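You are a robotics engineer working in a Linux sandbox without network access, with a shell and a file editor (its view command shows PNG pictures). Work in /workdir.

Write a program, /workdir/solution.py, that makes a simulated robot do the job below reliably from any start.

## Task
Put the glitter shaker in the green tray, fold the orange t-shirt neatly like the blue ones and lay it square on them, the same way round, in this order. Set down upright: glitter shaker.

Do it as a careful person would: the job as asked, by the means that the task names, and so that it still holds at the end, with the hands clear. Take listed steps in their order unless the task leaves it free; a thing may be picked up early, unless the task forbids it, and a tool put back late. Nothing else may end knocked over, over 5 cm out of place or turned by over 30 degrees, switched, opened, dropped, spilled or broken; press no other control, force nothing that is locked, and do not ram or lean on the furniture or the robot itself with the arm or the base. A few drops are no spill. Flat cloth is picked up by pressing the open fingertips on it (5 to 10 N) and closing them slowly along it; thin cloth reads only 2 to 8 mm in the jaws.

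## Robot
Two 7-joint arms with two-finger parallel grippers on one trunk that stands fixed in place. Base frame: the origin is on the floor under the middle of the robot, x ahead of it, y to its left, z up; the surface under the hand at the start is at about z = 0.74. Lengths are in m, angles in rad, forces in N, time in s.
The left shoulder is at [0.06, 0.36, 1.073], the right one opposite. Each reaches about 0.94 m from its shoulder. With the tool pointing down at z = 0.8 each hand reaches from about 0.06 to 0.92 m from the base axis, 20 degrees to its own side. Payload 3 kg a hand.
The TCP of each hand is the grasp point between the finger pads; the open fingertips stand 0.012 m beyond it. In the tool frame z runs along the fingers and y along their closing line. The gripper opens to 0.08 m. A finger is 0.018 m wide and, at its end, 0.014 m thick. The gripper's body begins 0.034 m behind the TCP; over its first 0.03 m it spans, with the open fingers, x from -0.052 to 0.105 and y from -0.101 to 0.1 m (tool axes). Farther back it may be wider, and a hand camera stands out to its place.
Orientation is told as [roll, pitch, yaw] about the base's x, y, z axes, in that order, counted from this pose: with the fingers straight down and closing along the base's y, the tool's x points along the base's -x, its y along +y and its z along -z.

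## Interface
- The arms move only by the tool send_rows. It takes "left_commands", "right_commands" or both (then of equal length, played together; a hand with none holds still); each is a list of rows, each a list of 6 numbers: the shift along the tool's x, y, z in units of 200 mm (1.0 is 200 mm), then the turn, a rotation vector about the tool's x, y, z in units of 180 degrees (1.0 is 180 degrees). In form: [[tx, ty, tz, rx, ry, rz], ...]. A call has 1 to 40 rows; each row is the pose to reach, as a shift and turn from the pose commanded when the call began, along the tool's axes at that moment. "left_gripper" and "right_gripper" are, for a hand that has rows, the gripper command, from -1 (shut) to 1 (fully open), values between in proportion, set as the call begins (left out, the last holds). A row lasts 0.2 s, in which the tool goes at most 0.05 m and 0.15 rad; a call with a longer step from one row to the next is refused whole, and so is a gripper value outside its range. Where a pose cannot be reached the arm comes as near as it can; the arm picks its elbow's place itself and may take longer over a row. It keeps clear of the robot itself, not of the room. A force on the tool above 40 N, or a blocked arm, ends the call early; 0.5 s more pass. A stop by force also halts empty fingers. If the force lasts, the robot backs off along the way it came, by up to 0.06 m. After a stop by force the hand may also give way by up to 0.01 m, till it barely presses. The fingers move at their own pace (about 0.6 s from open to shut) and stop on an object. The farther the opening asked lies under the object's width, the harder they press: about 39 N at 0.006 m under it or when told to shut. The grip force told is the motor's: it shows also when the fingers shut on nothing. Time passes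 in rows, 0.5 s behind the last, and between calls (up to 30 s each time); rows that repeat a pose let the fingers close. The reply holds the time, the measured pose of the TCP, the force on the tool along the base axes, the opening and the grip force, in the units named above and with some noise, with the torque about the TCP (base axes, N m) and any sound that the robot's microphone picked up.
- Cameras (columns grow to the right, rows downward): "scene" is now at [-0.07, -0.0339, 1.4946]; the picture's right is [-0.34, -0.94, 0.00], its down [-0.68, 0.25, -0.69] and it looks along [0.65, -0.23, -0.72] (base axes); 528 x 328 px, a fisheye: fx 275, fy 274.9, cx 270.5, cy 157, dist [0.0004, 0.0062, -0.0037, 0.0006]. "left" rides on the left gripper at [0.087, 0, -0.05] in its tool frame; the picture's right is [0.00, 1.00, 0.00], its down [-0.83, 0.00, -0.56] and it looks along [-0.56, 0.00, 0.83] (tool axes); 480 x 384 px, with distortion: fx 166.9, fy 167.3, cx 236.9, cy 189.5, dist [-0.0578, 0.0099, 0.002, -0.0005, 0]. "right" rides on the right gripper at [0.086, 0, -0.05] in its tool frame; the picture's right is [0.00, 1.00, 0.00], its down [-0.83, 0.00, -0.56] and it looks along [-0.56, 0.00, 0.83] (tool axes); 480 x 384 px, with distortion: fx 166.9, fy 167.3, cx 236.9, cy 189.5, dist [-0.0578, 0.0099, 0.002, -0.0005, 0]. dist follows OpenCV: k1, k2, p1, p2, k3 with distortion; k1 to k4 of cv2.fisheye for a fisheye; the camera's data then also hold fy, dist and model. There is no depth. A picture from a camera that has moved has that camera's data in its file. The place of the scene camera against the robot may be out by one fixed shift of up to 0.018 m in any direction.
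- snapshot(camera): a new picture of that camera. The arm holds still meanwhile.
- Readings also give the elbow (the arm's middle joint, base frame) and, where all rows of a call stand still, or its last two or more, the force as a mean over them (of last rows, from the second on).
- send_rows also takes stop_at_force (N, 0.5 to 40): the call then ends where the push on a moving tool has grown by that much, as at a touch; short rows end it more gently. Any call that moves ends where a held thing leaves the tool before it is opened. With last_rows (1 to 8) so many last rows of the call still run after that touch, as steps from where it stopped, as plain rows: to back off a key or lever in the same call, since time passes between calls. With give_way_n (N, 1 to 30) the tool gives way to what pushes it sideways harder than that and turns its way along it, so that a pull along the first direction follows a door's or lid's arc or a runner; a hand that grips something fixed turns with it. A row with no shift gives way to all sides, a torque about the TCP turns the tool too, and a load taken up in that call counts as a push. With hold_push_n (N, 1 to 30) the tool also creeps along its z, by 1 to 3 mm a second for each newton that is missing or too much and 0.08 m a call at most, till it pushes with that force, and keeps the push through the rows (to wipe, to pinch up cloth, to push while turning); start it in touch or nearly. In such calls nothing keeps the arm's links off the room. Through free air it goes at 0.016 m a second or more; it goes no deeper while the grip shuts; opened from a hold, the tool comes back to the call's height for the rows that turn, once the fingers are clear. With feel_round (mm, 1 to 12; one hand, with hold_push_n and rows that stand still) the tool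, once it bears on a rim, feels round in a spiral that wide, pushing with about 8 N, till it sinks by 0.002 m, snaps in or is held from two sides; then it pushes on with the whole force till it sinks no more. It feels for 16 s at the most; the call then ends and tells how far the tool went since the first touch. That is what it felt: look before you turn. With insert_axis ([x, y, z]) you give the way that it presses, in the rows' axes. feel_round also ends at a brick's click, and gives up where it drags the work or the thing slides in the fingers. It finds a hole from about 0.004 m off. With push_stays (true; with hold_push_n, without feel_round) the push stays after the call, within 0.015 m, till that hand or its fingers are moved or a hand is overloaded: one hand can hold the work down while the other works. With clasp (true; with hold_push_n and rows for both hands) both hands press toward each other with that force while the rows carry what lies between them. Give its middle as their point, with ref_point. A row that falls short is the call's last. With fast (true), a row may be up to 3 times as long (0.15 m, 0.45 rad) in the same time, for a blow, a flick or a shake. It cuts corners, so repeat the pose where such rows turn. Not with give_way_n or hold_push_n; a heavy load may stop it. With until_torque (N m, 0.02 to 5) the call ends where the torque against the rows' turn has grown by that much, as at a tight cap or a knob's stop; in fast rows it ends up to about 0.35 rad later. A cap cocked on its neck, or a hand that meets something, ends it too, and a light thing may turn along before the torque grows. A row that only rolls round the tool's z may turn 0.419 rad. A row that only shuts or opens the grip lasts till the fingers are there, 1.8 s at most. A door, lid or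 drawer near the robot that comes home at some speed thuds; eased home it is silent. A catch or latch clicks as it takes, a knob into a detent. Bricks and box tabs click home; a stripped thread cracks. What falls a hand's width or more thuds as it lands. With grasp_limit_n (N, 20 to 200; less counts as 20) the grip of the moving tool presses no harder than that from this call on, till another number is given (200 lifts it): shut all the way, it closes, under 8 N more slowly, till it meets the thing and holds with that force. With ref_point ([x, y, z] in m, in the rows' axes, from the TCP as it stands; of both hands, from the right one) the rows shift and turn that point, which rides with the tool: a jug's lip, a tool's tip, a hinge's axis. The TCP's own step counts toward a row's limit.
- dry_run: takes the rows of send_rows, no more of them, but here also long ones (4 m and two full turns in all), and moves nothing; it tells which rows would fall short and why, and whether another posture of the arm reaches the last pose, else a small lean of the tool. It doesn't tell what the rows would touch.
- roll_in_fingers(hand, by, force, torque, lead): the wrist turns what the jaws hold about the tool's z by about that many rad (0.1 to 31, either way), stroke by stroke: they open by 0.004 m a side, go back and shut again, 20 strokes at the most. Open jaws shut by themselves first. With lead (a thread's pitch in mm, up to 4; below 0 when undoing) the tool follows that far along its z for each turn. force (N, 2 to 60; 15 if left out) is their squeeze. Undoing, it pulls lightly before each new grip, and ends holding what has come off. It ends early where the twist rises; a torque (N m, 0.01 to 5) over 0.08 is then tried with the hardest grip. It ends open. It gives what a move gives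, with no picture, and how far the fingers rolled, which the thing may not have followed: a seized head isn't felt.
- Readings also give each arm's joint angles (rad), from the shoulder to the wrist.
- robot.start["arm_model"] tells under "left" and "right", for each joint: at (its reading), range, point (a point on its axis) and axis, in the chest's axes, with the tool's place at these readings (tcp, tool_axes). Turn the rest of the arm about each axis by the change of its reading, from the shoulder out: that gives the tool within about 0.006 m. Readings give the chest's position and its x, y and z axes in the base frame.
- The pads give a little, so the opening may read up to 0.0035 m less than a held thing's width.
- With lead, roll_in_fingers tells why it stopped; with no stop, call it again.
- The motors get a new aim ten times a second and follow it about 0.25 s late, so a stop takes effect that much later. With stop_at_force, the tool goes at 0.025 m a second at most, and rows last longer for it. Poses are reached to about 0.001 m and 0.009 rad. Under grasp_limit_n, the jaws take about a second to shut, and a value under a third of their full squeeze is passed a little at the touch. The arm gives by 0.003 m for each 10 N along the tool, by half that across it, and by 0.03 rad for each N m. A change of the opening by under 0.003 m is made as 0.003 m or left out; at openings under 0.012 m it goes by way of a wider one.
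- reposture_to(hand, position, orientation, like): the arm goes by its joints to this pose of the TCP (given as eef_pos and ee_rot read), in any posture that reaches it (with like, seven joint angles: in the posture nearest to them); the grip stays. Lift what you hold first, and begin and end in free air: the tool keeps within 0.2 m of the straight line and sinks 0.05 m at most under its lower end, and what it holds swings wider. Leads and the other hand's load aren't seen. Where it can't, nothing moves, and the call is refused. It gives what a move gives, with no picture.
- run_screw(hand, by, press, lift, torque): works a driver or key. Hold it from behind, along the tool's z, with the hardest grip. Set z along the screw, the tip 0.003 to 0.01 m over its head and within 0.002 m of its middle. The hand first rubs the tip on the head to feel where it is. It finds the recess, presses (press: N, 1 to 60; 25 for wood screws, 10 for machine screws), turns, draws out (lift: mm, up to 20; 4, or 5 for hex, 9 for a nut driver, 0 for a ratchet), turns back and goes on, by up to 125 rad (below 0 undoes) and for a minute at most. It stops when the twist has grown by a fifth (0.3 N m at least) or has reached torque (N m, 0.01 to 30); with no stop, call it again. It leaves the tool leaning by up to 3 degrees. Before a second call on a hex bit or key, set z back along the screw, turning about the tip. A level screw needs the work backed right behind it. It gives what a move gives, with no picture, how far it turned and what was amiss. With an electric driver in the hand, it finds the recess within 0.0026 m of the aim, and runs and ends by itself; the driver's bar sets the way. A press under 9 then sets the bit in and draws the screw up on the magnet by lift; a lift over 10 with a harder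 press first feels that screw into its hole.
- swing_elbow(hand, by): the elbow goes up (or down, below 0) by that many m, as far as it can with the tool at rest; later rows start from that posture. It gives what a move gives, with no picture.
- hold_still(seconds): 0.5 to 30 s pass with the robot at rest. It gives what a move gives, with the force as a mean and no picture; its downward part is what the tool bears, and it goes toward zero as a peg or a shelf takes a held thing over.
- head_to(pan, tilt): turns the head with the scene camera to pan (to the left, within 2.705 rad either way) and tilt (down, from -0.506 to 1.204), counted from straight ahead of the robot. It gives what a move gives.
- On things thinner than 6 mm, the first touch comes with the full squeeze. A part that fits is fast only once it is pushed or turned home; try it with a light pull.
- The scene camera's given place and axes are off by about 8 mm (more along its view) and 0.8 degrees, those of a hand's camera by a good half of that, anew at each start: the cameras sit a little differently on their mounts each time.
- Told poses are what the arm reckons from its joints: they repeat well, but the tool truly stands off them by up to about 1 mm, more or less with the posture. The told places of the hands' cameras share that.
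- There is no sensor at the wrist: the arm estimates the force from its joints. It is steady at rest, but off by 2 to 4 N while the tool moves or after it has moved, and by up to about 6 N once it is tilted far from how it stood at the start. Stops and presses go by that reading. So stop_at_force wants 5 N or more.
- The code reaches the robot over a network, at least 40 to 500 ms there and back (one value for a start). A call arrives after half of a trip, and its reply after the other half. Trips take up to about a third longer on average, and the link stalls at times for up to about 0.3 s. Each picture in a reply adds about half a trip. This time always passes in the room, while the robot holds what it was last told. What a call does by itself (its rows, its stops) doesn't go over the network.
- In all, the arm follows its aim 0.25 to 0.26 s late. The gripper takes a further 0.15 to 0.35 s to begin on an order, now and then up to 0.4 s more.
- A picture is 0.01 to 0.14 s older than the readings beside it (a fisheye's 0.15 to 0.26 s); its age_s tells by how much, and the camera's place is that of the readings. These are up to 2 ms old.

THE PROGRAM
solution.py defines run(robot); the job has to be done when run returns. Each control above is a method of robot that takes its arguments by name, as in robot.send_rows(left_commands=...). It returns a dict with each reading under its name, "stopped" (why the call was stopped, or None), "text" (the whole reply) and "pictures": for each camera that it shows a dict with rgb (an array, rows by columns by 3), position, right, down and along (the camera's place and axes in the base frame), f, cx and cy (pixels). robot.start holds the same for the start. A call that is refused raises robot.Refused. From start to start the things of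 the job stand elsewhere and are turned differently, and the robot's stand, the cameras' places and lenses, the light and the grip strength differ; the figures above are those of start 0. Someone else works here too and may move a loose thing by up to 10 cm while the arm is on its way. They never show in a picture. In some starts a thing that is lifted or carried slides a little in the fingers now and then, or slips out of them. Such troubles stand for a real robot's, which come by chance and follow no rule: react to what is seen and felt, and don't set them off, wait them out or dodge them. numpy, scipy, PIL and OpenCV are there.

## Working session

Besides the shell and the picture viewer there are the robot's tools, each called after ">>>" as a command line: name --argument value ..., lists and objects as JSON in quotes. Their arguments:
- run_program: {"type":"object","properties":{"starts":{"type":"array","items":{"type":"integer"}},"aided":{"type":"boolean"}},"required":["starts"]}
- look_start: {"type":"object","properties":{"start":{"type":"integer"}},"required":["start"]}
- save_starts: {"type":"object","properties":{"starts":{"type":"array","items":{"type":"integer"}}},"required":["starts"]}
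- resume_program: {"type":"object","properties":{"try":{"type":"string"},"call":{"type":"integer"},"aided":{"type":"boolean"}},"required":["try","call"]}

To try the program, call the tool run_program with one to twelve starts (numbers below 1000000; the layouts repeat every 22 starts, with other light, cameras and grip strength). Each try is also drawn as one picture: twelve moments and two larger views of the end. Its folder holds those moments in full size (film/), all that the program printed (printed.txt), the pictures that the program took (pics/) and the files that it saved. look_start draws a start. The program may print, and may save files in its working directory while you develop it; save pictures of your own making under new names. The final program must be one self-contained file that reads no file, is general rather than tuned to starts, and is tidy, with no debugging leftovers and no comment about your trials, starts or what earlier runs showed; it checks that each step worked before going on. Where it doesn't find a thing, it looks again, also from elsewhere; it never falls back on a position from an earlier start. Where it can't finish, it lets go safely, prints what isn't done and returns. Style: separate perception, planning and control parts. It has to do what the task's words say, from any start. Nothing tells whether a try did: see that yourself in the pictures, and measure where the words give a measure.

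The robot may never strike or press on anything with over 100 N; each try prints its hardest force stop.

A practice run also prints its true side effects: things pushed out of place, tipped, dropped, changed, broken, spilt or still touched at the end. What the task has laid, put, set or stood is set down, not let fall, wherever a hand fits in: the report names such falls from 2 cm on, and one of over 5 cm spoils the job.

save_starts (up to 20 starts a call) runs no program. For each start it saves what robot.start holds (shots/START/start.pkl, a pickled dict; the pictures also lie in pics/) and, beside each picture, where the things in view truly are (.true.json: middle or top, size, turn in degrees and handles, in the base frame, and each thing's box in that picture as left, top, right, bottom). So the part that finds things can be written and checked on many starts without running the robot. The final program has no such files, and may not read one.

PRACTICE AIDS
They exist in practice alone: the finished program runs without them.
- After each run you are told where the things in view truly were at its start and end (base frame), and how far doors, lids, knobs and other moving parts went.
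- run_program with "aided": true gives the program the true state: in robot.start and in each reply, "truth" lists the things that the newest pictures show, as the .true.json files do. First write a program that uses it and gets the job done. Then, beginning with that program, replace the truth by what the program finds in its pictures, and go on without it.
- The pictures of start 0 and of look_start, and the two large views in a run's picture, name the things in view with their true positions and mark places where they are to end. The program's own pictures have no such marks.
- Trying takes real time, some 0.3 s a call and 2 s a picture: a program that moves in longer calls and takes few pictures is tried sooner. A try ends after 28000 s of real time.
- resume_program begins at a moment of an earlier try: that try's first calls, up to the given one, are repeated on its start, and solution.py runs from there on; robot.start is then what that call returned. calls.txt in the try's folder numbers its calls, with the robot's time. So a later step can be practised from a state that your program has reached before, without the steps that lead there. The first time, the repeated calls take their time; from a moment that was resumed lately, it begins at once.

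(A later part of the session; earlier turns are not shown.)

```bash
cd /workdir; ls; ls src; wc -l src/*; cat dev/final.sh; cat dev/b.sh; tail -5 runs/097_start13/log.txt; tail -5 runs/097_start14/log.txt
```

```text
dev
pics
runs
shots
solution.py
src
src_044
src_055
src_063
src_069
src_078
src_089
start0
tmp
a_geom.py
b_see.py
c_plan.py
d_ctrl.py
e_job.py
f_run.py
z_dev.py
  131 src/a_geom.py
  273 src/b_see.py
  415 src/c_plan.py
  152 src/d_ctrl.py
  357 src/e_job.py
   26 src/f_run.py
   83 src/z_dev.py
 1437 total
cd /workdir; cat src/a_geom.py src/b_see.py src/c_plan.py src/d_ctrl.py src/e_job.py src/f_run.py > solution.py; python3 -m pyflakes solution.py 2>/dev/null | head; python3 -c "exec(open('solution.py').read())"; wc -l solution.py; date
cd /workdir; cat src/a_geom.py src/b_see.py src/c_plan.py src/d_ctrl.py src/e_job.py src/z_dev.py dev/$1.py > solution.py; python3 -m pyflakes solution.py 2>/dev/null | head; python3 -c "exec(open('solution.py').read())"; date
    arms.move({h: p.shifted(up=0.02)}, {h: p.shifted((0.0, -0.04), 0.02)}, {h: p.shifted(up=0.02)}, {h: p.shifted(up=0.01)})
    ~~~~~~~~~^^^^^^^^^^^^^^^^^^^^^^^^^^^^^^^^^^^^^^^^^^^^^^^^^^^^^^^^^^^^^^^^^^^^^^^^^^^^^^^^^^^^^^^^^^^^^^^^^^^^^^^^^^^^^^^
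  File "solution.py", line 901, in move
    raise Trouble("a move ended early: " + ended)
<run_path>.Trouble: a move ended early: stopped in row 4 (right hand): the held thing left the tool; the commanded pose is now the measured one
    arms.move({h: p.shifted(up=0.02)}, {h: p.shifted((0.0, -0.04), 0.02)}, {h: p.shifted(up=0.02)}, {h: p.shifted(up=0.01)})
    ~~~~~~~~~^^^^^^^^^^^^^^^^^^^^^^^^^^^^^^^^^^^^^^^^^^^^^^^^^^^^^^^^^^^^^^^^^^^^^^^^^^^^^^^^^^^^^^^^^^^^^^^^^^^^^^^^^^^^^^^
  File "solution.py", line 901, in move
    raise Trouble("a move ended early: " + ended)
<run_path>.Trouble: a move ended early: stopped in row 4 (right hand): the held thing left the tool; the commanded pose is now the measured one
```

```bash
cd /workdir; cat src/e_job.py src/f_run.py
```

```text
# ---------------------------------------------------------------- the job

PARKED = {"left": Pose([0.58, 0.40, 1.02], 0.0), "right": Pose([0.62, -0.44, 1.02], 0.0)}


def posts(hand, *places, z=1.03):
    return [(hand, Pose([x, y, z], 0.0)) for x, y in places]


class Job:
    """The steps of the job, with what has been seen of the things so far."""

    def __init__(self, robot):
        self.arms = Arms(robot)
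        self.eyes = Eyes(robot, self.arms)
        self.edge = self.tray = self.shaker = self.shirt = self.strip = self.waist = self.pile = self.pile_home = None
        self.obstacles, self.laden = [], False

    def survey(self):
        """Finds the table's edge, the tray and the cloth that the fingers have to keep off."""
        self.arms.move(PARKED, grip=dict.fromkeys(HANDS, OPEN))
        views = [self.eyes.view(hand) for hand in HANDS]
        line = table_edge(views)
        if line is None:
            line = self.eyes.search("the table's edge", lambda view: table_edge([view]),
                                    posts("left", (0.52, 0.3), (0.45, 0.2)))
        self.edge = line[1]
        self.tray = find_tray(views[0]) or self.see_tray()
        self.obstacles = [outline for view in views for name in ("orange", "blue")
                          for outline, _ in view.shapes(name, TABLE + 0.012, 0.004)]

    def see_tray(self):
        return self.eyes.search("the tray", find_tray,
                                [("left", None)] + posts("left", (0.66, 0.35), (0.74, 0.45), (0.6, 0.15)))

    def see_shaker(self):
        places = [("right", None)] + posts("right", (0.55, -0.3), (0.7, -0.1), (0.72, -0.5), (0.55, -0.1))
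        places += [("right", PARKED["right"])] + posts("left", (0.55, 0.1), (0.7, 0.3), (0.55, 0.4))
        return self.eyes.search("the shaker", lambda view: find_shaker(view, self.edge), places)

    def take_shaker(self, hand, foot, tilt):
        """Grasps the shaker; returns None, or where it stands if it was not there or not caught."""
        arms = self.arms
        grasp = shaker_grasp(hand, foot, self.obstacles, tilt)
        arms.move({hand: grasp.shifted(up=0.13)}, {hand: grasp.shifted(up=0.083)}, grip={hand: OPEN})
        seen = find_shaker(self.eyes.view(hand), self.edge)
        if seen is not None and length(seen - foot) > 0.008:
            return seen
        if seen is not None:
            arms.move({hand: grasp.shifted(seen - foot, 0.045)}, step=0.02)
            if not arms.attempt({hand: grasp.shifted(seen - foot)}, step=0.005, stop_at_force=10):
                arms.grip({hand: 0.0}, grasp_limit_n=25)
                if self.holds_shaker(hand):
                    return None
            arms.grip({hand: OPEN}, grasp_limit_n=200)
        arms.move(arms.raised(0.12, [hand]), PARKED)
        return self.see_shaker()

    def holds_shaker(self, hand):
        return abs(self.arms.width(hand) - 2 * SHAKER_RADIUS) < 0.007

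    def lower_shaker(self, hand, spot, floor):
        """Carries the shaker over a spot and lowers it till it touches; returns how far above the floor that was."""
        arms = self.arms
        held = arms.pose[hand]
        tilt = length(held.lean)
        yaw = bearing(at(spot, 0.0) - SHOULDER[hand]) if tilt else 0.0
        down = Pose(at(spot, floor + SHAKER_GRIP), yaw, tilt * way(yaw))
        lifted = held.at_least(TABLE + SHAKER_GRIP + 0.065)
        arms.attempt({hand: lifted}, {hand: down.shifted(up=0.065)}, {hand: down.shifted(up=0.035)})
        if not self.holds_shaker(hand):
            return 0.0
        arms.attempt({hand: down.shifted(up=-0.006)}, step=0.004, stop_at_force=5)
        return arms.pose[hand].place[2] - down.place[2]

    def release_shaker(self, hand):
        self.arms.grip({hand: 0.058}, grasp_limit_n=200)
        self.arms.move(self.arms.raised(0.03, [hand]), self.arms.raised(0.11, [hand]), step=0.03)

    def stand_in_tray(self):
        """Stands the held shaker in the tray; an early touch means that it slid in the fingers or met a moved tray."""
        if self.lower_shaker("left", self.tray.origin, TRAY_FLOOR) > 0.005:
            self.arms.move(self.arms.raised(0.15, ["left"]))
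            self.tray = find_tray(self.eyes.view("left")) or self.tray
            self.lower_shaker("left", self.tray.origin, TRAY_FLOOR)
        self.release_shaker("left")

    def shaker_in_tray(self):
        self.arms.move({"left": look_pose(self.tray.origin, 0.97, ahead=0.15)}, grip={"left": OPEN})
        self.tray = self.see_tray()
        foot = find_shaker(self.eyes.view("left"), self.edge, TRAY_FLOOR)
        self.shaker = self.see_shaker() if foot is None else foot
        return np.abs(self.tray.local(self.shaker)).max() < 0.04

    def place_shaker(self):
        """Moves the shaker, by way of a spot that both hands reach if the left one cannot take it where it stands."""
        foot = self.see_shaker()
        for _ in range(12):
            hand = "left" if reach("left", foot) < UPRIGHT_REACH + 0.005 else "right"
            self.arms.move({other: PARKED[other] for other in HANDS if other != hand})
            tilt = length(lean_for(hand, at(self.tray.origin, CLEAR))) if hand == "left" else 0.0
            elsewhere = self.take_shaker(hand, foot, tilt)
            if elsewhere is not None:
                foot = elsewhere
            elif hand == "right":
                foot = handover_spot(self.edge, self.obstacles, foot)
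                self.lower_shaker(hand, foot, TABLE)
                self.release_shaker(hand)
            else:
                self.stand_in_tray()
                if self.shaker_in_tray():
                    return
                foot = self.shaker
        raise Trouble("the shaker is not in the tray")

    def see_shirt(self, hand, places, z=TABLE + 0.006):
        def whole_shirt(view):
            outline, whole = find_shirt(view, z)
            return outline if whole else None
        return self.eyes.search("the whole shirt", whole_shirt, posts(hand, *places, z=1.05))

    def take_sleeve(self, hand, pose, angle):
        """Looks at a sleeve from close by and pinches it."""
        height, opening = (0.017, 0.04) if hand == "left" else (0.008, 0.052)
        for _ in range(5):
            places = [(hand, look_pose(pose.place[:2], z, pose.yaw)) for z in (0.91, 1.03)]
            outline = self.eyes.search("a sleeve", lambda view: find_shirt(view, TABLE + height)[0], places)
            expected, pose = pose, sleeve_pinch(hand, outline, angle)
            if length(pose.place - expected.place) > 0.03:
                continue
            if hand == "left":
                lacking = room_lacking(pose, self.tray)
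                if lacking:
                    self.arms.move(self.arms.raised(0.0, ["right"], -(lacking + 0.015) * way(angle)), step=0.02)
                    continue
                pose = touching(hand, pose.place, pose.yaw, opening, lean_over(pose.place[:2], pose.yaw, self.shaker))
            self.arms.move({hand: pose.shifted(up=0.08)}, grip={hand: opening})
            if not self.arms.pinch({hand: pose}):
                return
            self.arms.let_go([hand])
        raise Trouble("cannot get hold of the sleeves")

    def take_sleeves(self):
        heap = self.see_shirt("left", [(0.64, 0.08), (0.7, 0.0), (0.56, 0.1), (0.7, 0.2)], TABLE + 0.012)
        angle = main_axis(heap, QUARTER) - 0.05
        poses = {hand: sleeve_pinch(hand, heap, angle) for hand in HANDS}
        self.arms.move({hand: look_pose(pose.place[:2], 0.91, pose.yaw) for hand, pose in poses.items()})
        for hand in ("right", "left"):
            self.take_sleeve(hand, poses[hand], angle)

    def take_hem(self, y):
        places = posts("right", (self.edge + 0.07, y + 0.09), (self.edge + 0.12, y + 0.03), z=0.93)
        for _ in range(3):
            pose = hem_pinch(self.eyes.search("the hem", lambda view: find_shirt(view, TABLE + 0.003)[0], places))
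            self.arms.move({"right": pose.shifted(up=0.05)}, grip={"right": 0.04})
            if not self.arms.pinch({"right": pose}):
                return
            self.arms.let_go(["right"])
        raise Trouble("cannot get hold of the hem")

    def spread_shirt(self):
        """Shakes the shirt out by its sleeves, and ends holding it by one sleeve and the hem corner below that."""
        arms = self.arms
        self.take_sleeves()
        self.shirt = folding_place(self.edge, self.tray)
        y = self.shirt.point(SHIRT_LONG - 0.25)[1]
        arms.carry(arms.raised(0.08), *shake_out(y, self.edge))
        arms.carry({"right": Pose([0.86, y - 0.21, PILE_TOP + 0.02], QUARTER)})
        arms.let_go(["right"])
        self.take_hem(y)

    def fold_near_side(self):
        """Lays the shirt face down across the table and folds the held side in."""
        rise, lay, fold = lay_sideways(self.shirt)
        self.arms.carry(*rise, step=0.045)
        self.arms.carry(*lay[:1])
        self.arms.carry(*lay[1:])
        self.arms.carry(*fold, step=0.03)
        self.arms.let_go(HANDS)

    def see_half_folded(self):
        y = self.shirt.point(SHIRT_LONG / 2)[1]
        self.arms.move({"right": Pose([0.66, y - 0.35, 0.95], QUARTER / 2)})
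        outline = self.see_shirt("left", [(0.67, y), (0.62, y + 0.05), (0.72, y)])
        planned, self.shirt = self.shirt, fit_half_folded(outline, self.shirt)
        if length(self.shirt.point(SHIRT_LONG) - planned.point(SHIRT_LONG)) > 0.045:
            raise Trouble("the collar does not lie flat")
        return outline

    def fold_far_side(self):
        arms = self.arms
        for _ in range(3):
            outline = self.see_half_folded()
            held, poses = far_side_holds(self.shirt, outline)
            arms.move({"left": poses["left"].shifted(up=0.12)}, {hand: poses[hand].shifted(up=0.06) for hand in HANDS},
                      grip=dict.fromkeys(HANDS, 0.036))
            if not arms.pinch(poses):
                yaws = {hand: poses[hand].yaw for hand in HANDS}
                arms.carry(*fold_over(self.shirt, held, yaws, FAR_LOSS), step=0.03)
                arms.let_go(HANDS)
                self.strip = self.shirt.moved(SHIRT_LONG, 0.0, -np.pi)
                return self.see_strip()
            arms.let_go(HANDS)
        raise Trouble("cannot get hold of the far side")

    def see_folded_sides(self, fit, frame, x, y):
        """Looks at the strip from over a place, and fits its frame; it has to be about as wide as the pile."""
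        def find(view):
            outline = find_shirt(view, TABLE + 0.009)[0]
            if outline is None:
                return None
            found, wide = fit(outline, frame)
            return found if abs(wide - STRIP_WIDE) < 0.055 else None
        return self.eyes.search("a shirt with both sides folded in", find,
                                posts("left", (x, y), (x - 0.05, y + 0.05), (x + 0.05, y), z=1.04))

    def see_strip(self):
        x, y = self.strip.point(0.15)
        self.arms.move({"right": Pose([0.64, y - 0.45, 0.97], QUARTER / 2)})
        self.strip = self.see_folded_sides(fit_strip, self.strip, x, y)

    def see_waist(self):
        x, y = self.waist.origin
        self.arms.move({"right": Pose([0.66, y - 0.36, 1.0], QUARTER / 2)})
        self.waist = self.see_folded_sides(fit_waist, self.waist, x + 0.06, y)

    def turn_strip(self):
        """Slides the strip round under pressed fingertips, till both hands can take its shoulders."""
        arms = self.arms
        stop = strip_stop(self.strip, self.edge, self.shaker)
        for _ in range(2):
            path = [turning_presses(between(self.strip, stop, share), self.shaker) for share in np.linspace(0, 1, 11)]
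            arms.move({"left": path[0]["left"].shifted(up=0.12)},
                      {hand: path[0][hand].shifted(up=0.06) for hand in HANDS}, grip={"left": 0.05, "right": 0.06})
            arms.press(path[0])
            trim = {hand: arms.pose[hand].place[2] - path[0][hand].place[2] for hand in HANDS}
            arms.move(*[{hand: poses[hand].shifted(up=trim[hand]) for hand in HANDS} for poses in path[1:]], step=0.03)
            arms.move(arms.raised(0.08))
            self.strip = stop
            self.see_strip()
            if length(self.strip.origin - stop.origin) < 0.04 and abs(self.strip.angle - stop.angle) < 0.25:
                return
        raise Trouble("the shirt does not slide round")

    def pinch_strip(self, what, plan, opening, look):
        """Pinches all layers of the strip with both hands; plan gives their poses from what was last seen."""
        for _ in range(3):
            poses = plan()
            self.arms.move({"left": poses["left"].shifted(up=0.13)},
                           {hand: poses[hand].shifted(up=0.09) for hand in HANDS}, grip=dict.fromkeys(HANDS, opening))
            if not self.arms.pinch(poses):
                return
            self.arms.let_go(HANDS)
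            look()
        raise Trouble("cannot get hold of " + what)

    def turn_face_up(self):
        """Hangs the strip from its shoulders and lays it out the other way up, collar away from the robot."""
        self.pinch_strip("the shoulders", lambda: shoulder_pinch(self.strip), SHOULDER_OPENING, self.see_strip)
        place = turning_place(self.tray, self.shaker)
        rise, lay = turn_over(self.strip, place, self.edge)
        self.arms.carry(*rise)
        self.arms.carry(*lay, step=0.03)
        self.arms.let_go(HANDS, (0.01, 0.0))
        self.waist = place.moved(-WAIST_PINCH)
        self.see_waist()

    def see_over_pile(self, what, find, near):
        x, y = near
        return self.eyes.search(what, find, posts("right", (x - 0.05, y), (x - 0.14, y + 0.08), (x, y - 0.08)))

    def see_pile(self):
        """Finds the pile again, by the folded shirt once that covers it."""
        if self.laden:
            self.pile = square_up(self.see_bundle(), self.pile.angle)[0]
        else:
            self.pile = self.see_over_pile("the pile", lambda view: find_pile(view, self.pile.angle), self.pile.origin)

    def see_bundle(self):
        return self.see_over_pile("the folded shirt", find_bundle, self.pile.origin)

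    def push_pile(self, travel, turn):
        """Slides the pile along an arc with the side of the open fingers, and looks where it got to.

        With the shirt on top it goes in one brisk stroke, since cloth creeps on a pile that is nudged along.
        """
        arms = self.arms
        above, beside, along = push_path(self.pile, travel, turn)
        arms.move(*above, grip={"right": OPEN})
        if not arms.attempt(beside, step=0.01, stop_at_force=8):
            pace = dict(step=0.026) if self.laden else dict(step=0.015, stop_at_force=18)
            if not arms.attempt(*along, **pace):
                self.pile = pushed(self.pile, travel, turn)
        back = -np.sign(travel) * 0.025 * self.pile.axes[1]
        arms.move(arms.raised(0.003, ["right"], back), arms.raised(0.12, ["right"], back))
        self.see_pile()

    def fetch_pile(self):
        self.arms.move({"left": PARKED["left"]})
        self.pile = self.pile_home = self.see_over_pile("the pile", find_pile, PARKED["right"].place[:2] + [0.11, 0.0])
        for _ in range(4):
            self.push_pile(*fetching_push(self.pile, self.waist, self.edge))
            if laying_reach(self.pile) < FULL_REACH - 0.035:
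                return
        if laying_reach(self.pile) > FULL_REACH - 0.015:
            raise Trouble("cannot bring the pile within reach")

    def see_hang(self):
        """How far to the left of the hands the collar hangs."""
        hands = self.pile.moved(LAY_FROM)
        sides = [hanging_side(self.eyes.view(hand), hands, side, PILE_TOP + 0.09) for hand, side in zip(HANDS, (1, -1))]
        return np.nan_to_num(np.mean(sides))

    def lay_on_pile(self):
        """Lifts the strip at its waist, so that it hangs folded in half, and lays it on the pile."""
        arms = self.arms
        self.pinch_strip("the waist", lambda: waist_pinch(self.waist), WAIST_OPENING, self.see_waist)
        arms.carry(*hang_folded(self.waist, self.pile))
        arms.carry(*lay_folded(self.pile, self.see_hang()), step=0.025)
        self.laden = True
        arms.let_go(HANDS, -0.015 * self.pile.axes[0])
        arms.move(*smoothing_pats(self.pile), grip=dict.fromkeys(HANDS, 0.012))
        arms.move(arms.raised(0.08), {"left": PARKED["left"]}, grip=dict.fromkeys(HANDS, OPEN))
        off = misfit(self.see_bundle(), self.pile)
        if off > NEAT:
            raise Trouble(f"an edge of the folded shirt lies {100 * off:.1f} cm off that of the pile")

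    def pile_is_home(self):
        return self.pile is None or (length(self.pile.origin - self.pile_home.origin) < 0.03
                                     and abs(self.pile.angle - self.pile_home.angle) < 0.35)

    def return_pile(self):
        for _ in range(4):
            if not self.pile_is_home():
                self.arms.move({"left": PARKED["left"]})
                self.push_pile(*returning_push(self.pile, self.pile_home))
        if not self.pile_is_home():
            raise Trouble("it does not slide there")

    def last_look(self):
        if not self.shaker_in_tray():
            raise Trouble("it no longer stands there")
        self.arms.move(PARKED)

    def put_down(self):
        """Sets down whatever the hands hold, on the table before the robot, and lifts them clear."""
        arms = self.arms
        for hand in HANDS:
            if arms.shut[hand] and self.holds_shaker(hand):
                self.lower_shaker(hand, handover_spot(self.edge, self.obstacles, arms.pose[hand].place[:2]), TABLE)
                self.release_shaker(hand)
        holding = {hand: arms.pose[hand] for hand in HANDS if arms.shut[hand] and arms.holds_cloth(hand)}
        if holding:
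            arms.attempt(*lay_anywhere(holding, self.edge), stop_at_force=15)
        arms.grip(dict.fromkeys(HANDS, 0.05), grasp_limit_n=200)
        arms.attempt({hand: pose.at_least(CLEAR + 0.08) for hand, pose in arms.pose.items()})


def run(robot):
    def do(task, *steps):
        try:
            for step in steps:
                step()
        except (Trouble, robot.Refused) as trouble:
            print(f"Not done: {task} ({trouble}).")
            return False
        return True

    job = Job(robot)
    tasks = [("put the shaker in the tray", job.survey, job.place_shaker),
             ("fold the shirt's sides in", job.spread_shirt, job.fold_near_side, job.fold_far_side),
             ("fold the shirt in half and lay it on the pile",
              job.turn_strip, job.turn_face_up, job.fetch_pile, job.lay_on_pile)]
    while tasks and do(*tasks[0]):
        del tasks[0]
    if tasks:
        for task, *_ in tasks[1:]:
            print(f"Not done: {task}.")
        do("let go of what the hands hold", job.put_down)
    pile_back = do("slide the pile back to its place", job.return_pile)
    if not tasks and do("leave the shaker in the tray", job.last_look) and pile_back:
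        print("The job is done.")
```

```bash
cd /workdir; cat src/a_geom.py src/d_ctrl.py; grep -n "SHAKER" src/c_plan.py src/b_see.py
```

```text
"""Put the glitter shaker in the green tray, then fold the orange t-shirt onto the blue ones.

The shirt is shaken out by its sleeves and laid face down across the table, and both sides are
folded in. The strip is turned face up, lifted at its waist, and so folded in half as it is laid
on the pile. The pile is slid within reach of both hands for that and slid back afterwards.
"""
from contextlib import suppress

import cv2
import numpy as np
from scipy.optimize import least_squares
from scipy.spatial.transform import Rotation

HANDS = ("left", "right")
QUARTER = np.pi / 2
CORNERS = np.array([[0.5, 0.5], [-0.5, 0.5], [-0.5, -0.5], [0.5, -0.5]])
TABLE = 0.74
SHAKER_HEIGHT, SHAKER_RADIUS = 0.052, 0.019
TRAY_FLOOR, TRAY_RIM, TRAY_WIDE = TABLE + 0.004, TABLE + 0.025, 0.11
PILE_TOP, PILE_LONG, PILE_WIDE, COLLAR_OUT = TABLE + 0.041, 0.232, 0.21, 0.012
SHIRT_LONG, NECK_OUT, WAIST_OUT, SLEEVE_OUT = 0.467, 0.055, 0.167, 0.26
STRIP_WIDE = 0.205
NEAT = 0.025


class Trouble(Exception):
    """A step did not work."""


# ---------------------------------------------------------------- geometry

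def at(point, z):
    return np.array([point[0], point[1], z], float)


def way(angle):
    return np.stack([np.cos(angle), np.sin(angle)], -1)


def bearing(vector):
    return float(np.arctan2(vector[1], vector[0]))


def length(vector):
    return np.linalg.norm(vector, axis=-1)


def wrap(angle):
    return (angle + np.pi) % (2 * np.pi) - np.pi


class Frame:
    """A place and a heading on the table, or an array of such: u runs along the heading, v to its left."""

    def __init__(self, origin, angle):
        self.origin, self.angle = np.array(origin, float)[..., :2], angle
        self.axes = np.array([way(angle), way(angle + QUARTER)])

    def point(self, u, v=0.0):
        return self.origin + np.expand_dims(u, -1) * self.axes[0] + np.expand_dims(v, -1) * self.axes[1]

    def world(self, points):
        return self.origin + np.asarray(points, float) @ self.axes

    def local(self, points):
        return (np.asarray(points, float) - self.origin) @ self.axes.T

    def moved(self, u=0.0, v=0.0, turn=0.0):
        return Frame(self.point(u, v), self.angle + turn)


def resample(polygon, spacing=0.002):
    closed = np.vstack([polygon, polygon[:1]])
    run = np.r_[0, np.cumsum(np.linalg.norm(np.diff(closed, axis=0), axis=1))]
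    marks = np.arange(0, run[-1], spacing)
    return np.stack([np.interp(marks, run, closed[:, k]) for k in (0, 1)], 1)


def box(frame, long, wide):
    return resample(frame.world(CORNERS * [long, wide]), 0.01)


def area(polygon):
    return cv2.contourArea(polygon.astype(np.float32))


def middle(polygon):
    m = cv2.moments((polygon * 1000).astype(np.float32))
    return np.array([m["m10"], m["m01"]]) / m["m00"] / 1000


def main_axis(polygon, near):
    """The direction in which a shape is longest, the way round that lies closer to near."""
    m = cv2.moments((polygon * 1000).astype(np.float32))
    angle = 0.5 * np.arctan2(2 * m["mu11"], m["mu20"] - m["mu02"])
    return near + wrap(2 * (angle - near)) / 2


def gap(point, polygon):
    """Distance from a point to a shape, below zero inside it."""
    return -cv2.pointPolygonTest(polygon.astype(np.float32), (float(point[0]), float(point[1])), True)


def tip(polygon, angle, depth=0.003):
    """The point of a shape that lies farthest in a direction."""
    if not len(polygon):
        raise Trouble("a corner is not where it should be")
    out = polygon @ way(angle)
    return polygon[out > out.max() - depth].mean(0)


def fit_line(x, y, tolerance):
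    """Slope and offset of the line that most of the points follow."""
    if len(x) < 10:
        raise Trouble("an edge is not where it should be")
    return least_squares(lambda p: p[0] * x + p[1] - y, [0.0, np.median(y)], loss="cauchy", f_scale=tolerance).x


# Tool axes with the fingers straight down and closing along the base's y.
DOWN = np.diag([-1.0, 1.0, -1.0])


def attitude(yaw, lean=(0.0, 0.0)):
    """Fingers down, turned by yaw, then leant so that their tips point along the level vector lean."""
    turn = Rotation.from_rotvec([lean[1], -lean[0], 0.0]) * Rotation.from_rotvec([0.0, 0.0, yaw])
    return turn.as_matrix() @ DOWN


def tool_axes(reading, hand):
    return Rotation.from_euler("xyz", reading[hand + "_ee_rot"]).as_matrix() @ DOWN


# ---------------------------------------------------------------- control

class Arms:
    """Moves the hands through poses, and keeps the pose last commanded and the last readings."""

    def __init__(self, robot):
        self.robot = robot
        self.reading = robot.start
        self.pose, self.shut = {}, dict.fromkeys(HANDS, False)
        for hand in HANDS:
            self.adopt(hand)

    def adopt(self, hand):
        axes = tool_axes(self.reading, hand)
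        fingers = axes[:, 2]
        lean = way(bearing(fingers)) * np.arctan2(length(fingers[:2]), -fingers[2])
        level = Rotation.from_rotvec([-lean[1], lean[0], 0.0]).as_matrix() @ axes
        usual = -1.2 if hand == "left" else 1.2
        self.pose[hand] = Pose(self.reading[hand + "_eef_pos"], usual + wrap(bearing(-level[:, 0]) - usual), lean)

    def width(self, hand):
        return self.reading[hand + "_grip_width"]

    def rows(self, hand, path):
        start = self.pose[hand]
        back = attitude(start.yaw, start.lean).T
        return [np.r_[back @ (pose.place - start.place) / 0.2,
                      Rotation.from_matrix(back @ attitude(pose.yaw, pose.lean)).as_rotvec() / np.pi].tolist()
                for pose in path]

    def play(self, paths, grip=None, **options):
        """Sends the paths; returns why they ended early, or None."""
        while next(iter(paths.values())):
            call = {hand + "_commands": self.rows(hand, path[:40]) for hand, path in paths.items()}
            for hand, opening in (grip or {}).items():
                call[hand + "_gripper"] = float(np.clip(2 * opening / OPEN - 1, -1, 1))
                self.shut[hand] = opening == 0.0
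            self.reading = self.robot.send_rows(**call, **options)
            if self.reading["stopped"] or "approached as far" in self.reading["text"]:
                for hand in paths:
                    self.adopt(hand)
                return str(self.reading["stopped"] or "") or self.go_on(paths, **options)
            self.pose.update({hand: path[:40][-1] for hand, path in paths.items()})
            paths = {hand: path[40:] for hand, path in paths.items()}
        return None

    def go_on(self, paths, **options):
        """Plays the rest of paths of which a row fell short, unless that was by much."""
        off = np.max([[length(pose.place - self.pose[hand].place) for pose in path] for hand, path in paths.items()], 0)
        nearest = int(np.argmin(off[:40]))
        if off[nearest] > 0.025:
            return "out of reach"
        rest = [dict(zip(paths, poses)) for poses in zip(*paths.values())][nearest + 2:]
        return self.attempt(*rest, **options) if rest else None

    def trace(self, stages, step, hands):
        now = {hand: self.pose[hand] for hand in HANDS if hand in hands or any(hand in stage for stage in stages)}
        paths = {hand: [] for hand in now}
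        for stage in stages:
            goal = {hand: stage.get(hand, now[hand]) for hand in now}
            goal = {hand: Pose(g.place, g.yaw, lean_for(hand, g.place) if g.lean is None else g.lean)
                    for hand, g in goal.items()}
            count = max(max(length(goal[hand].place - a.place) / stage.get("step", step),
                            np.hypot(goal[hand].yaw - a.yaw, length(goal[hand].lean - a.lean)) / 0.135)
                        for hand, a in now.items())
            for hand, a in now.items():
                b = goal[hand]
                for s in np.linspace(0, 1, int(count) + 2)[1:]:
                    paths[hand].append(Pose(a.place + s * (b.place - a.place), a.yaw + s * (b.yaw - a.yaw),
                                            a.lean + s * (b.lean - a.lean)))
                paths[hand] += [b] * stage.get("hold", 0)
            now = goal
        return paths

    def attempt(self, *stages, step=0.047, grip=None, **options):
        return self.play(self.trace(stages, step, grip or {}), grip, **options)

    def move(self, *stages, **options):
        ended = self.attempt(*stages, **options)
        if ended:
            raise Trouble("a move ended early: " + ended)

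    def grip(self, openings, **options):
        return self.play({hand: [self.pose[hand]] for hand in openings}, openings, **options)

    def raised(self, by, hands=HANDS, level=(0.0, 0.0)):
        return {hand: self.pose[hand].shifted(level, by) for hand in hands}

    def press(self, poses):
        """Sets fingertips on cloth, and trims their height till the arm gives as it does under some 7 N."""
        self.move({hand: pose.shifted(up=0.012) for hand, pose in poses.items()}, dict(poses, step=0.006), step=0.035)
        for _ in range(3):
            give = {hand: self.reading[hand + "_eef_pos"][2] - self.pose[hand].place[2] for hand in poses}
            trim = {hand: self.pose[hand].shifted(up=np.clip(by - 0.0022, -0.002, 0.004))
                    for hand, by in give.items() if abs(by - 0.0022) > 0.0009}
            if not trim:
                break
            self.move(trim)

    def holds_cloth(self, hand):
        return 0.0014 < self.width(hand) < 0.02

    def pinch(self, poses):
        """Pinches up cloth under the open fingers; returns the hands that got none."""
        self.press(poses)
        self.grip({hand: 0.0 for hand in poses})
        self.attempt(self.raised(0.015, poses), step=0.01)
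        return [hand for hand in poses if not self.holds_cloth(hand)]

    def carry(self, *stages, step=0.04):
        """Moves cloth that is held in both hands."""
        self.move(*stages, step=step)
        if not all(self.holds_cloth(hand) for hand in HANDS):
            raise Trouble("the shirt slipped out of the fingers")

    def let_go(self, hands, level=(0.0, 0.0)):
        self.grip({hand: 0.03 for hand in hands})
        self.move(self.raised(0.01, hands, level), self.raised(0.09, hands, level), step=0.035)


class Eyes:
    """Takes pictures with the hand cameras, each corrected for how it sits on its mount."""

    def __init__(self, robot, arms):
        self.robot, self.arms = robot, arms
        self.shifts = {hand: [] for hand in HANDS}
        for hand in HANDS:
            self.calibrate(hand, robot.start["pictures"].get(hand))

    def calibrate(self, hand, picture):
        if picture and self.arms.width(hand) > OPEN - 0.001 and len(self.shifts[hand]) < 5:
            shift = camera_shift(picture)
            if shift is not None:
                self.shifts[hand].append(shift)

    def view(self, hand):
        picture = self.robot.snapshot(camera=hand)["pictures"][hand]
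        self.calibrate(hand, picture)
        return View(picture, np.median(self.shifts[hand] or [np.zeros(3)], axis=0))

    def search(self, what, find, places):
        """Looks from one pose after the other till find has an answer."""
        for hand, pose in places:
            if pose is not None:
                self.arms.move({hand: pose})
            with suppress(Trouble):
                found = find(self.view(hand))
                if found is not None:
                    return found
        raise Trouble("cannot make out " + what)

src/c_plan.py:8:SHAKER_GRIP = 0.026
src/c_plan.py:85:    return -way(yaw) * min(np.arctan2(0.018, out - SHAKER_RADIUS), 0.45)
src/c_plan.py:101:    tilt = max(tilt, length(lean_for(hand, at(foot, TABLE + SHAKER_GRIP))))
src/c_plan.py:109:    return Pose(at(foot, TABLE + SHAKER_GRIP), yaw, tilt * way(yaw))
src/b_see.py:143:    parts = [ring(SHAKER_RADIUS, front, body), ring(SHAKER_RADIUS + 0.005, (-QUARTER, QUARTER), body),
src/b_see.py:144:             ring(SHAKER_RADIUS + 0.005, front, [0.0]), ring(SHAKER_RADIUS, front, [0.045]),
src/b_see.py:145:             ring(0.6 * SHAKER_RADIUS, np.arange(6), [SHAKER_HEIGHT])]
src/b_see.py:164:    feet = view.eye[:2] + spokes * (1 + SHAKER_RADIUS / np.linalg.norm(spokes, axis=1, keepdims=True))
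```

```bash
cd /workdir; cat dev/t29.py dev/t31.py dev/t26.py; cat runs/097_start13/log.txt | head -40; cat runs/097_start14/log.txt | head -40
```

```text
def run(robot):
    dev_run(robot, STEPS[:2])
def trial(job):
    arms, robot = job.arms, job.arms.robot
    def where():
        r = robot.r.snapshot(camera='right'); t = [t for t in r['truth'] if 'glitter' in t['name']][0]
        return np.array(t['centre']), t['tilt']
    h = 'right'; rng = np.random.default_rng(START); out = []
    for _ in range(3):
        c, _ = where(); arms.move({h: Pose(at(c, 0.86), 0.0)}, {h: Pose(at(c, 0.81), 0.0)}); arms.move({h: Pose(at(c, 0.86), 0.0)})
    for k in range(24):
        c, tilt = where(); z = [0.0385, 0.040, 0.042, 0.0465, 0.049, 0.056][k % 6]; yaw = rng.uniform(-0.3, 0.3); lean = [0.0, 0.2, 0.45, 0.0][k // 6]
        p = Pose(at(c + rng.normal(0, 0.0012, 3), TABLE + z), yaw, lean * way(yaw))
        arms.move({h: p.shifted(up=0.035)}, {h: p}, step=0.02, grip={h: 0.06})
        arms.grip({h: 0.0}, grasp_limit_n=25); w = arms.width(h)
        arms.move({h: p.shifted(up=0.02)}, {h: p.shifted((0.0, -0.04), 0.02)}, {h: p.shifted(up=0.02)}, {h: p.shifted(up=0.01)})
        arms.attempt({h: p.shifted(up=-0.004)}, step=0.004, stop_at_force=5); dz = arms.pose[h].place[2] - p.place[2]
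        c0, t0 = where()
        arms.grip({h: 0.06}, grasp_limit_n=200)
        c1, t1 = where(); moved = length((c1 - c0)[:2])
        out.append('%d:%.1f%s%s%s' % (z * 1000, w * 1000, ' STUCK' if moved > 0.006 else '', ' t%d' % t0 if t0 > 1 else '', ' dz%d' % (dz * 1000) if abs(dz) > 0.003 else ''))
        if moved > 0.006: break
        arms.move({h: p.shifted(up=0.04)})
    print(' '.join(out), file=_out)
def run(robot):
    dev_run(robot, [STEPS[0], ('t', trial)])
NEAT = 0.06
CREASE = {"left": 0.107, "right": 0.106} if START % 2 else {"left": 0.105, "right": 0.099}
def run(robot):
    dev_run(robot, STEPS)
== a call 1 real 1
  2 t4 n4 l[0.5801, 0.4002, 1.0205] F[-0.4, 1.1, 0.3] w0.0799 r[0.6206, -0.4395, 1.0199] F[1.1, -0.7, 0.3] w0.0799
  3 PIC a0l glitter [0.63, -0.32, 0.766] 38.0 0 | shirt ABCD [[0.66, 0.143, 0.767], [0.64, 0.102, 0.742], [0.72, 0.236, 0.758], [0.704, -0.221, 0.741]] N [0.698, -0.03, 0.772] | folded  [0.748, -0.5, 0.771] -102.0 0 | folded  [0.756, -0.514, 0.75] -105.0 0 | small t [0.758, 0.342, 0.752] -78.0 0
  4 PIC a1r glitter [0.63, -0.32, 0.766] 38.0 0 | shirt ABCD [[0.66, 0.143, 0.767], [0.64, 0.102, 0.742], [0.72, 0.236, 0.758], [0.704, -0.221, 0.741]] N [0.698, -0.03, 0.772] | folded  [0.748, -0.5, 0.771] -102.0 0 | folded  [0.756, -0.514, 0.75] -105.0 0 | small t [0.758, 0.342, 0.752] -78.0 0
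== t call 4 real 4
  5 t7 n7 r[0.6304, -0.32, 0.8108] F[0.8, 0.2, -0.6] w0.0799
  6 t8 n2 r[0.6302, -0.3202, 0.8601] F[1.9, 0.3, -0.7] w0.0799
  7 t10 n3 r[0.6305, -0.3204, 0.8108] F[1.0, 0.4, 2.1] w0.0799
  8 t11 n2 r[0.6305, -0.3207, 0.8602] F[2.0, 1.1, -1.0] w0.0799
  9 t12 n3 r[0.6305, -0.3196, 0.8105] F[1.7, -0.1, 1.6] w0.0799
  10 t14 n2 r[0.6304, -0.3205, 0.8599] F[2.1, 0.7, -0.5] w0.0799
  11 t15 n5 r[0.6261, -0.3194, 0.7783] F[1.6, 0.3, 0.9] w0.0599
  12 t17 n1 r[0.6261, -0.3194, 0.7785] F[1.8, 0.0, 0.8] w0.037
  13 t19 n4 r[0.6268, -0.3191, 0.7891] F[1.9, 0.8, -0.4] w0.037
  14 t20 n4 r[0.6262, -0.3191, 0.7784] F[1.5, 1.2, 1.3] w0.037
  >> stopped in row 4 (right hand): the force on the tool changed by as much as was asked; the commanded pose now lies on the row's line, as far along as the tool got
  15 t22 n1 r[0.6262, -0.3191, 0.7784] F[1.3, 1.1, 1.3] w0.0599
  16 t23 n1 r[0.6266, -0.3185, 0.8188] F[1.6, 0.7, -0.2] w0.0599
  17 t25 n6 r[0.6314, -0.3166, 0.78] F[0.8, 0.7, -0.1] w0.0599
  18 t27 n1 r[0.6312, -0.3165, 0.78] F[1.3, 0.5, 0.3] w0.037
  19 t29 n4 r[0.6309, -0.3167, 0.7902] F[1.0, -1.1, -0.5] w0.037
  20 t30 n4 r[0.6314, -0.3167, 0.7798] F[1.2, -0.5, 1.2] w0.037
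  >> stopped in row 4 (right hand): the force on the tool changed by as much as was asked; the commanded pose now lies on the row's line, as far along as the tool got
  21 t32 n1 r[0.6314, -0.3167, 0.7798] F[1.2, -0.4, 1.2] w0.0599
  22 t33 n1 r[0.6295, -0.3171, 0.8194] F[0.9, 0.5, -0.5] w0.0599
  23 t35 n6 r[0.6315, -0.3164, 0.7819] F[1.0, 0.1, 1.8] w0.0599
  24 t36 n1 r[0.6313, -0.3168, 0.7817] F[1.5, 0.7, 1.7] w0.0374
  25 t38 n4 r[0.631, -0.3168, 0.7923] F[1.4, -1.2, -0.3] w0.0374
  26 t39 n4 r[0.6313, -0.3167, 0.7821] F[2.4, -0.2, 1.3] w0.0374
  >> stopped in row 4 (right hand): the force on the tool changed by as much as was asked; the commanded pose now lies on the row's line, as far along as the tool got
  27 t41 n1 r[0.6313, -0.3167, 0.7821] F[2.4, 0.0, 1.1] w0.0603
  28 t42 n1 r[0.6312, -0.3162, 0.8219] F[2.4, -0.5, 1.0] w0.0603
  29 t44 n6 r[0.6316, -0.3162, 0.7859] F[1.4, 0.3, 1.1] w0.0603
  30 t45 n1 r[0.6317, -0.3162, 0.7862] F[1.3, 0.7, 1.1] w0.0366
  31 t47 n4 r[0.6312, -0.3158, 0.7958] F[2.2, -0.4, 0.2] w0.0366
  32 t48 n4 r[0.6326, -0.316, 0.7861] F[1.0, -0.4, 1.0] w0.0366
  >> stopped in row 4 (right hand): the force on the tool changed by as much as was asked; the commanded pose now lies on the row's line, as far along as the tool got
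  33 t50 n1 r[0.6315, -0.3162, 0.7862] F[2.0, -0.7, 2.0] w0.0596
  34 t51 n1 r[0.6311, -0.3166, 0.8264] F[1.7, 1.5, -0.1] w0.0596
  35 t53 n4 r[0.6279, -0.3139, 0.7893] F[0.9, -0.8, 1.6] w0.0596
== a call 1 real 1
  2 t4 n7 l[0.5798, 0.4001, 1.0199] F[0.0, -1.4, -0.8] w0.08 r[0.6206, -0.4398, 1.0199] F[0.5, -2.7, -0.9] w0.08
  3 PIC a0l glitter [0.788, -0.342, 0.766] 146.0 0 | shirt ABCD [[0.74, 0.151, 0.767], [0.721, 0.109, 0.742], [0.797, 0.245, 0.758], [0.795, -0.212, 0.741]] N [0.783, -0.021, 0.772] | small t [0.68, 0.333, 0.752] -52.0 0 | folded  [0.78, -0.501, 0.771] -89.0 0 | folded  [0.79, -0.509, 0.75] -92.0 0
  4 PIC a1r glitter [0.788, -0.342, 0.766] 146.0 0 | shirt ABCD [[0.74, 0.151, 0.767], [0.721, 0.109, 0.742], [0.797, 0.245, 0.758], [0.795, -0.212, 0.741]] N [0.783, -0.021, 0.772] | small t [0.68, 0.333, 0.752] -52.0 0 | folded  [0.78, -0.501, 0.771] -89.0 0 | folded  [0.79, -0.509, 0.75] -92.0 0
== t call 4 real 4
  5 t6 n8 r[0.7884, -0.3417, 0.8096] F[-0.2, -1.9, -2.7] w0.08
  6 t7 n2 r[0.789, -0.3427, 0.8597] F[0.3, -2.2, -1.3] w0.08
  7 t9 n3 r[0.7885, -0.3422, 0.8094] F[0.4, 0.2, -0.2] w0.08
  8 t10 n2 r[0.7885, -0.3423, 0.8599] F[0.6, -2.0, -2.1] w0.08
  9 t11 n3 r[0.7888, -0.3426, 0.8106] F[-0.1, -2.2, -1.2] w0.08
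  10 t12 n2 r[0.7882, -0.3422, 0.8593] F[0.1, -1.6, -2.7] w0.08
  11 t13 n5 r[0.7876, -0.3443, 0.7779] F[0.5, -1.2, -0.5] w0.06
  12 t15 n1 r[0.7877, -0.3442, 0.7783] F[1.1, -1.0, -0.5] w0.0372
  13 t17 n4 r[0.7895, -0.3446, 0.7972] F[-3.1, 0.2, 12.6] w0.0366
  14 t18 n4 r[0.7891, -0.3447, 0.7973] F[-0.5, -1.3, 0.2] w0.0366
  >> stopped in row 2 (right hand): the force on the tool changed by as much as was asked; the commanded pose now lies on the row's line, as far along as the tool got
  15 t19 n1 r[0.7873, -0.3436, 0.7964] F[0.3, -1.0, -1.7] w0.0596
  16 t20 n1 r[0.785, -0.3438, 0.8177] F[-0.5, -3.3, -2.0] w0.0596
  17 t22 n3 r[0.7893, -0.3421, 0.7789] F[-0.1, -1.2, -1.8] w0.0596
  18 t23 n1 r[0.7892, -0.3421, 0.779] F[0.2, -1.5, -1.9] w0.0367
  19 t25 n4 r[0.7898, -0.3426, 0.7889] F[0.0, -0.7, 0.3] w0.0367
  20 t26 n4 r[0.7897, -0.3424, 0.7792] F[1.3, -1.4, 1.5] w0.0367
  >> stopped in row 4 (right hand): the force on the tool changed by as much as was asked; the commanded pose now lies on the row's line, as far along as the tool got
  21 t28 n1 r[0.7897, -0.3424, 0.7791] F[0.9, -1.5, 1.3] w0.0598
  22 t28 n1 r[0.7915, -0.343, 0.8182] F[-0.6, -0.2, -1.7] w0.0598
  23 t30 n3 r[0.7889, -0.3388, 0.7824] F[0.4, -2.1, -1.1] w0.0598
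  24 t31 n1 r[0.7887, -0.3387, 0.7818] F[1.1, -2.6, -2.1] w0.037
  25 t33 n4 r[0.7886, -0.3384, 0.7915] F[-0.3, -2.0, -1.3] w0.037
  26 t34 n4 r[0.79, -0.339, 0.7815] F[-0.4, -2.0, -1.4] w0.037
  >> stopped in row 4 (right hand): the force on the tool changed by as much as was asked; the commanded pose now lies on the row's line, as far along as the tool got
  27 t36 n1 r[0.7891, -0.3387, 0.7818] F[-0.1, -2.1, -1.8] w0.0599
  28 t37 n1 r[0.7882, -0.3382, 0.8222] F[0.1, -2.3, -1.5] w0.0599
  29 t38 n3 r[0.7935, -0.3384, 0.7868] F[0.9, -1.2, -0.9] w0.0599
  30 t40 n1 r[0.7935, -0.3384, 0.7869] F[0.7, -1.2, -0.8] w0.0368
  31 t42 n4 r[0.7931, -0.3389, 0.7959] F[0.0, -1.9, -1.2] w0.0368
  32 t43 n4 r[0.7939, -0.339, 0.7869] F[0.4, -2.6, -1.2] w0.0368
  >> stopped in row 4 (right hand): the force on the tool changed by as much as was asked; the commanded pose now lies on the row's line, as far along as the tool got
  33 t44 n1 r[0.7932, -0.3391, 0.7868] F[1.1, -2.1, -0.8] w0.0598
  34 t45 n1 r[0.7941, -0.339, 0.8265] F[-0.5, -1.1, -1.4] w0.0598
  35 t47 n4 r[0.79, -0.3413, 0.7889] F[0.2, -1.3, -0.6] w0.0598
```

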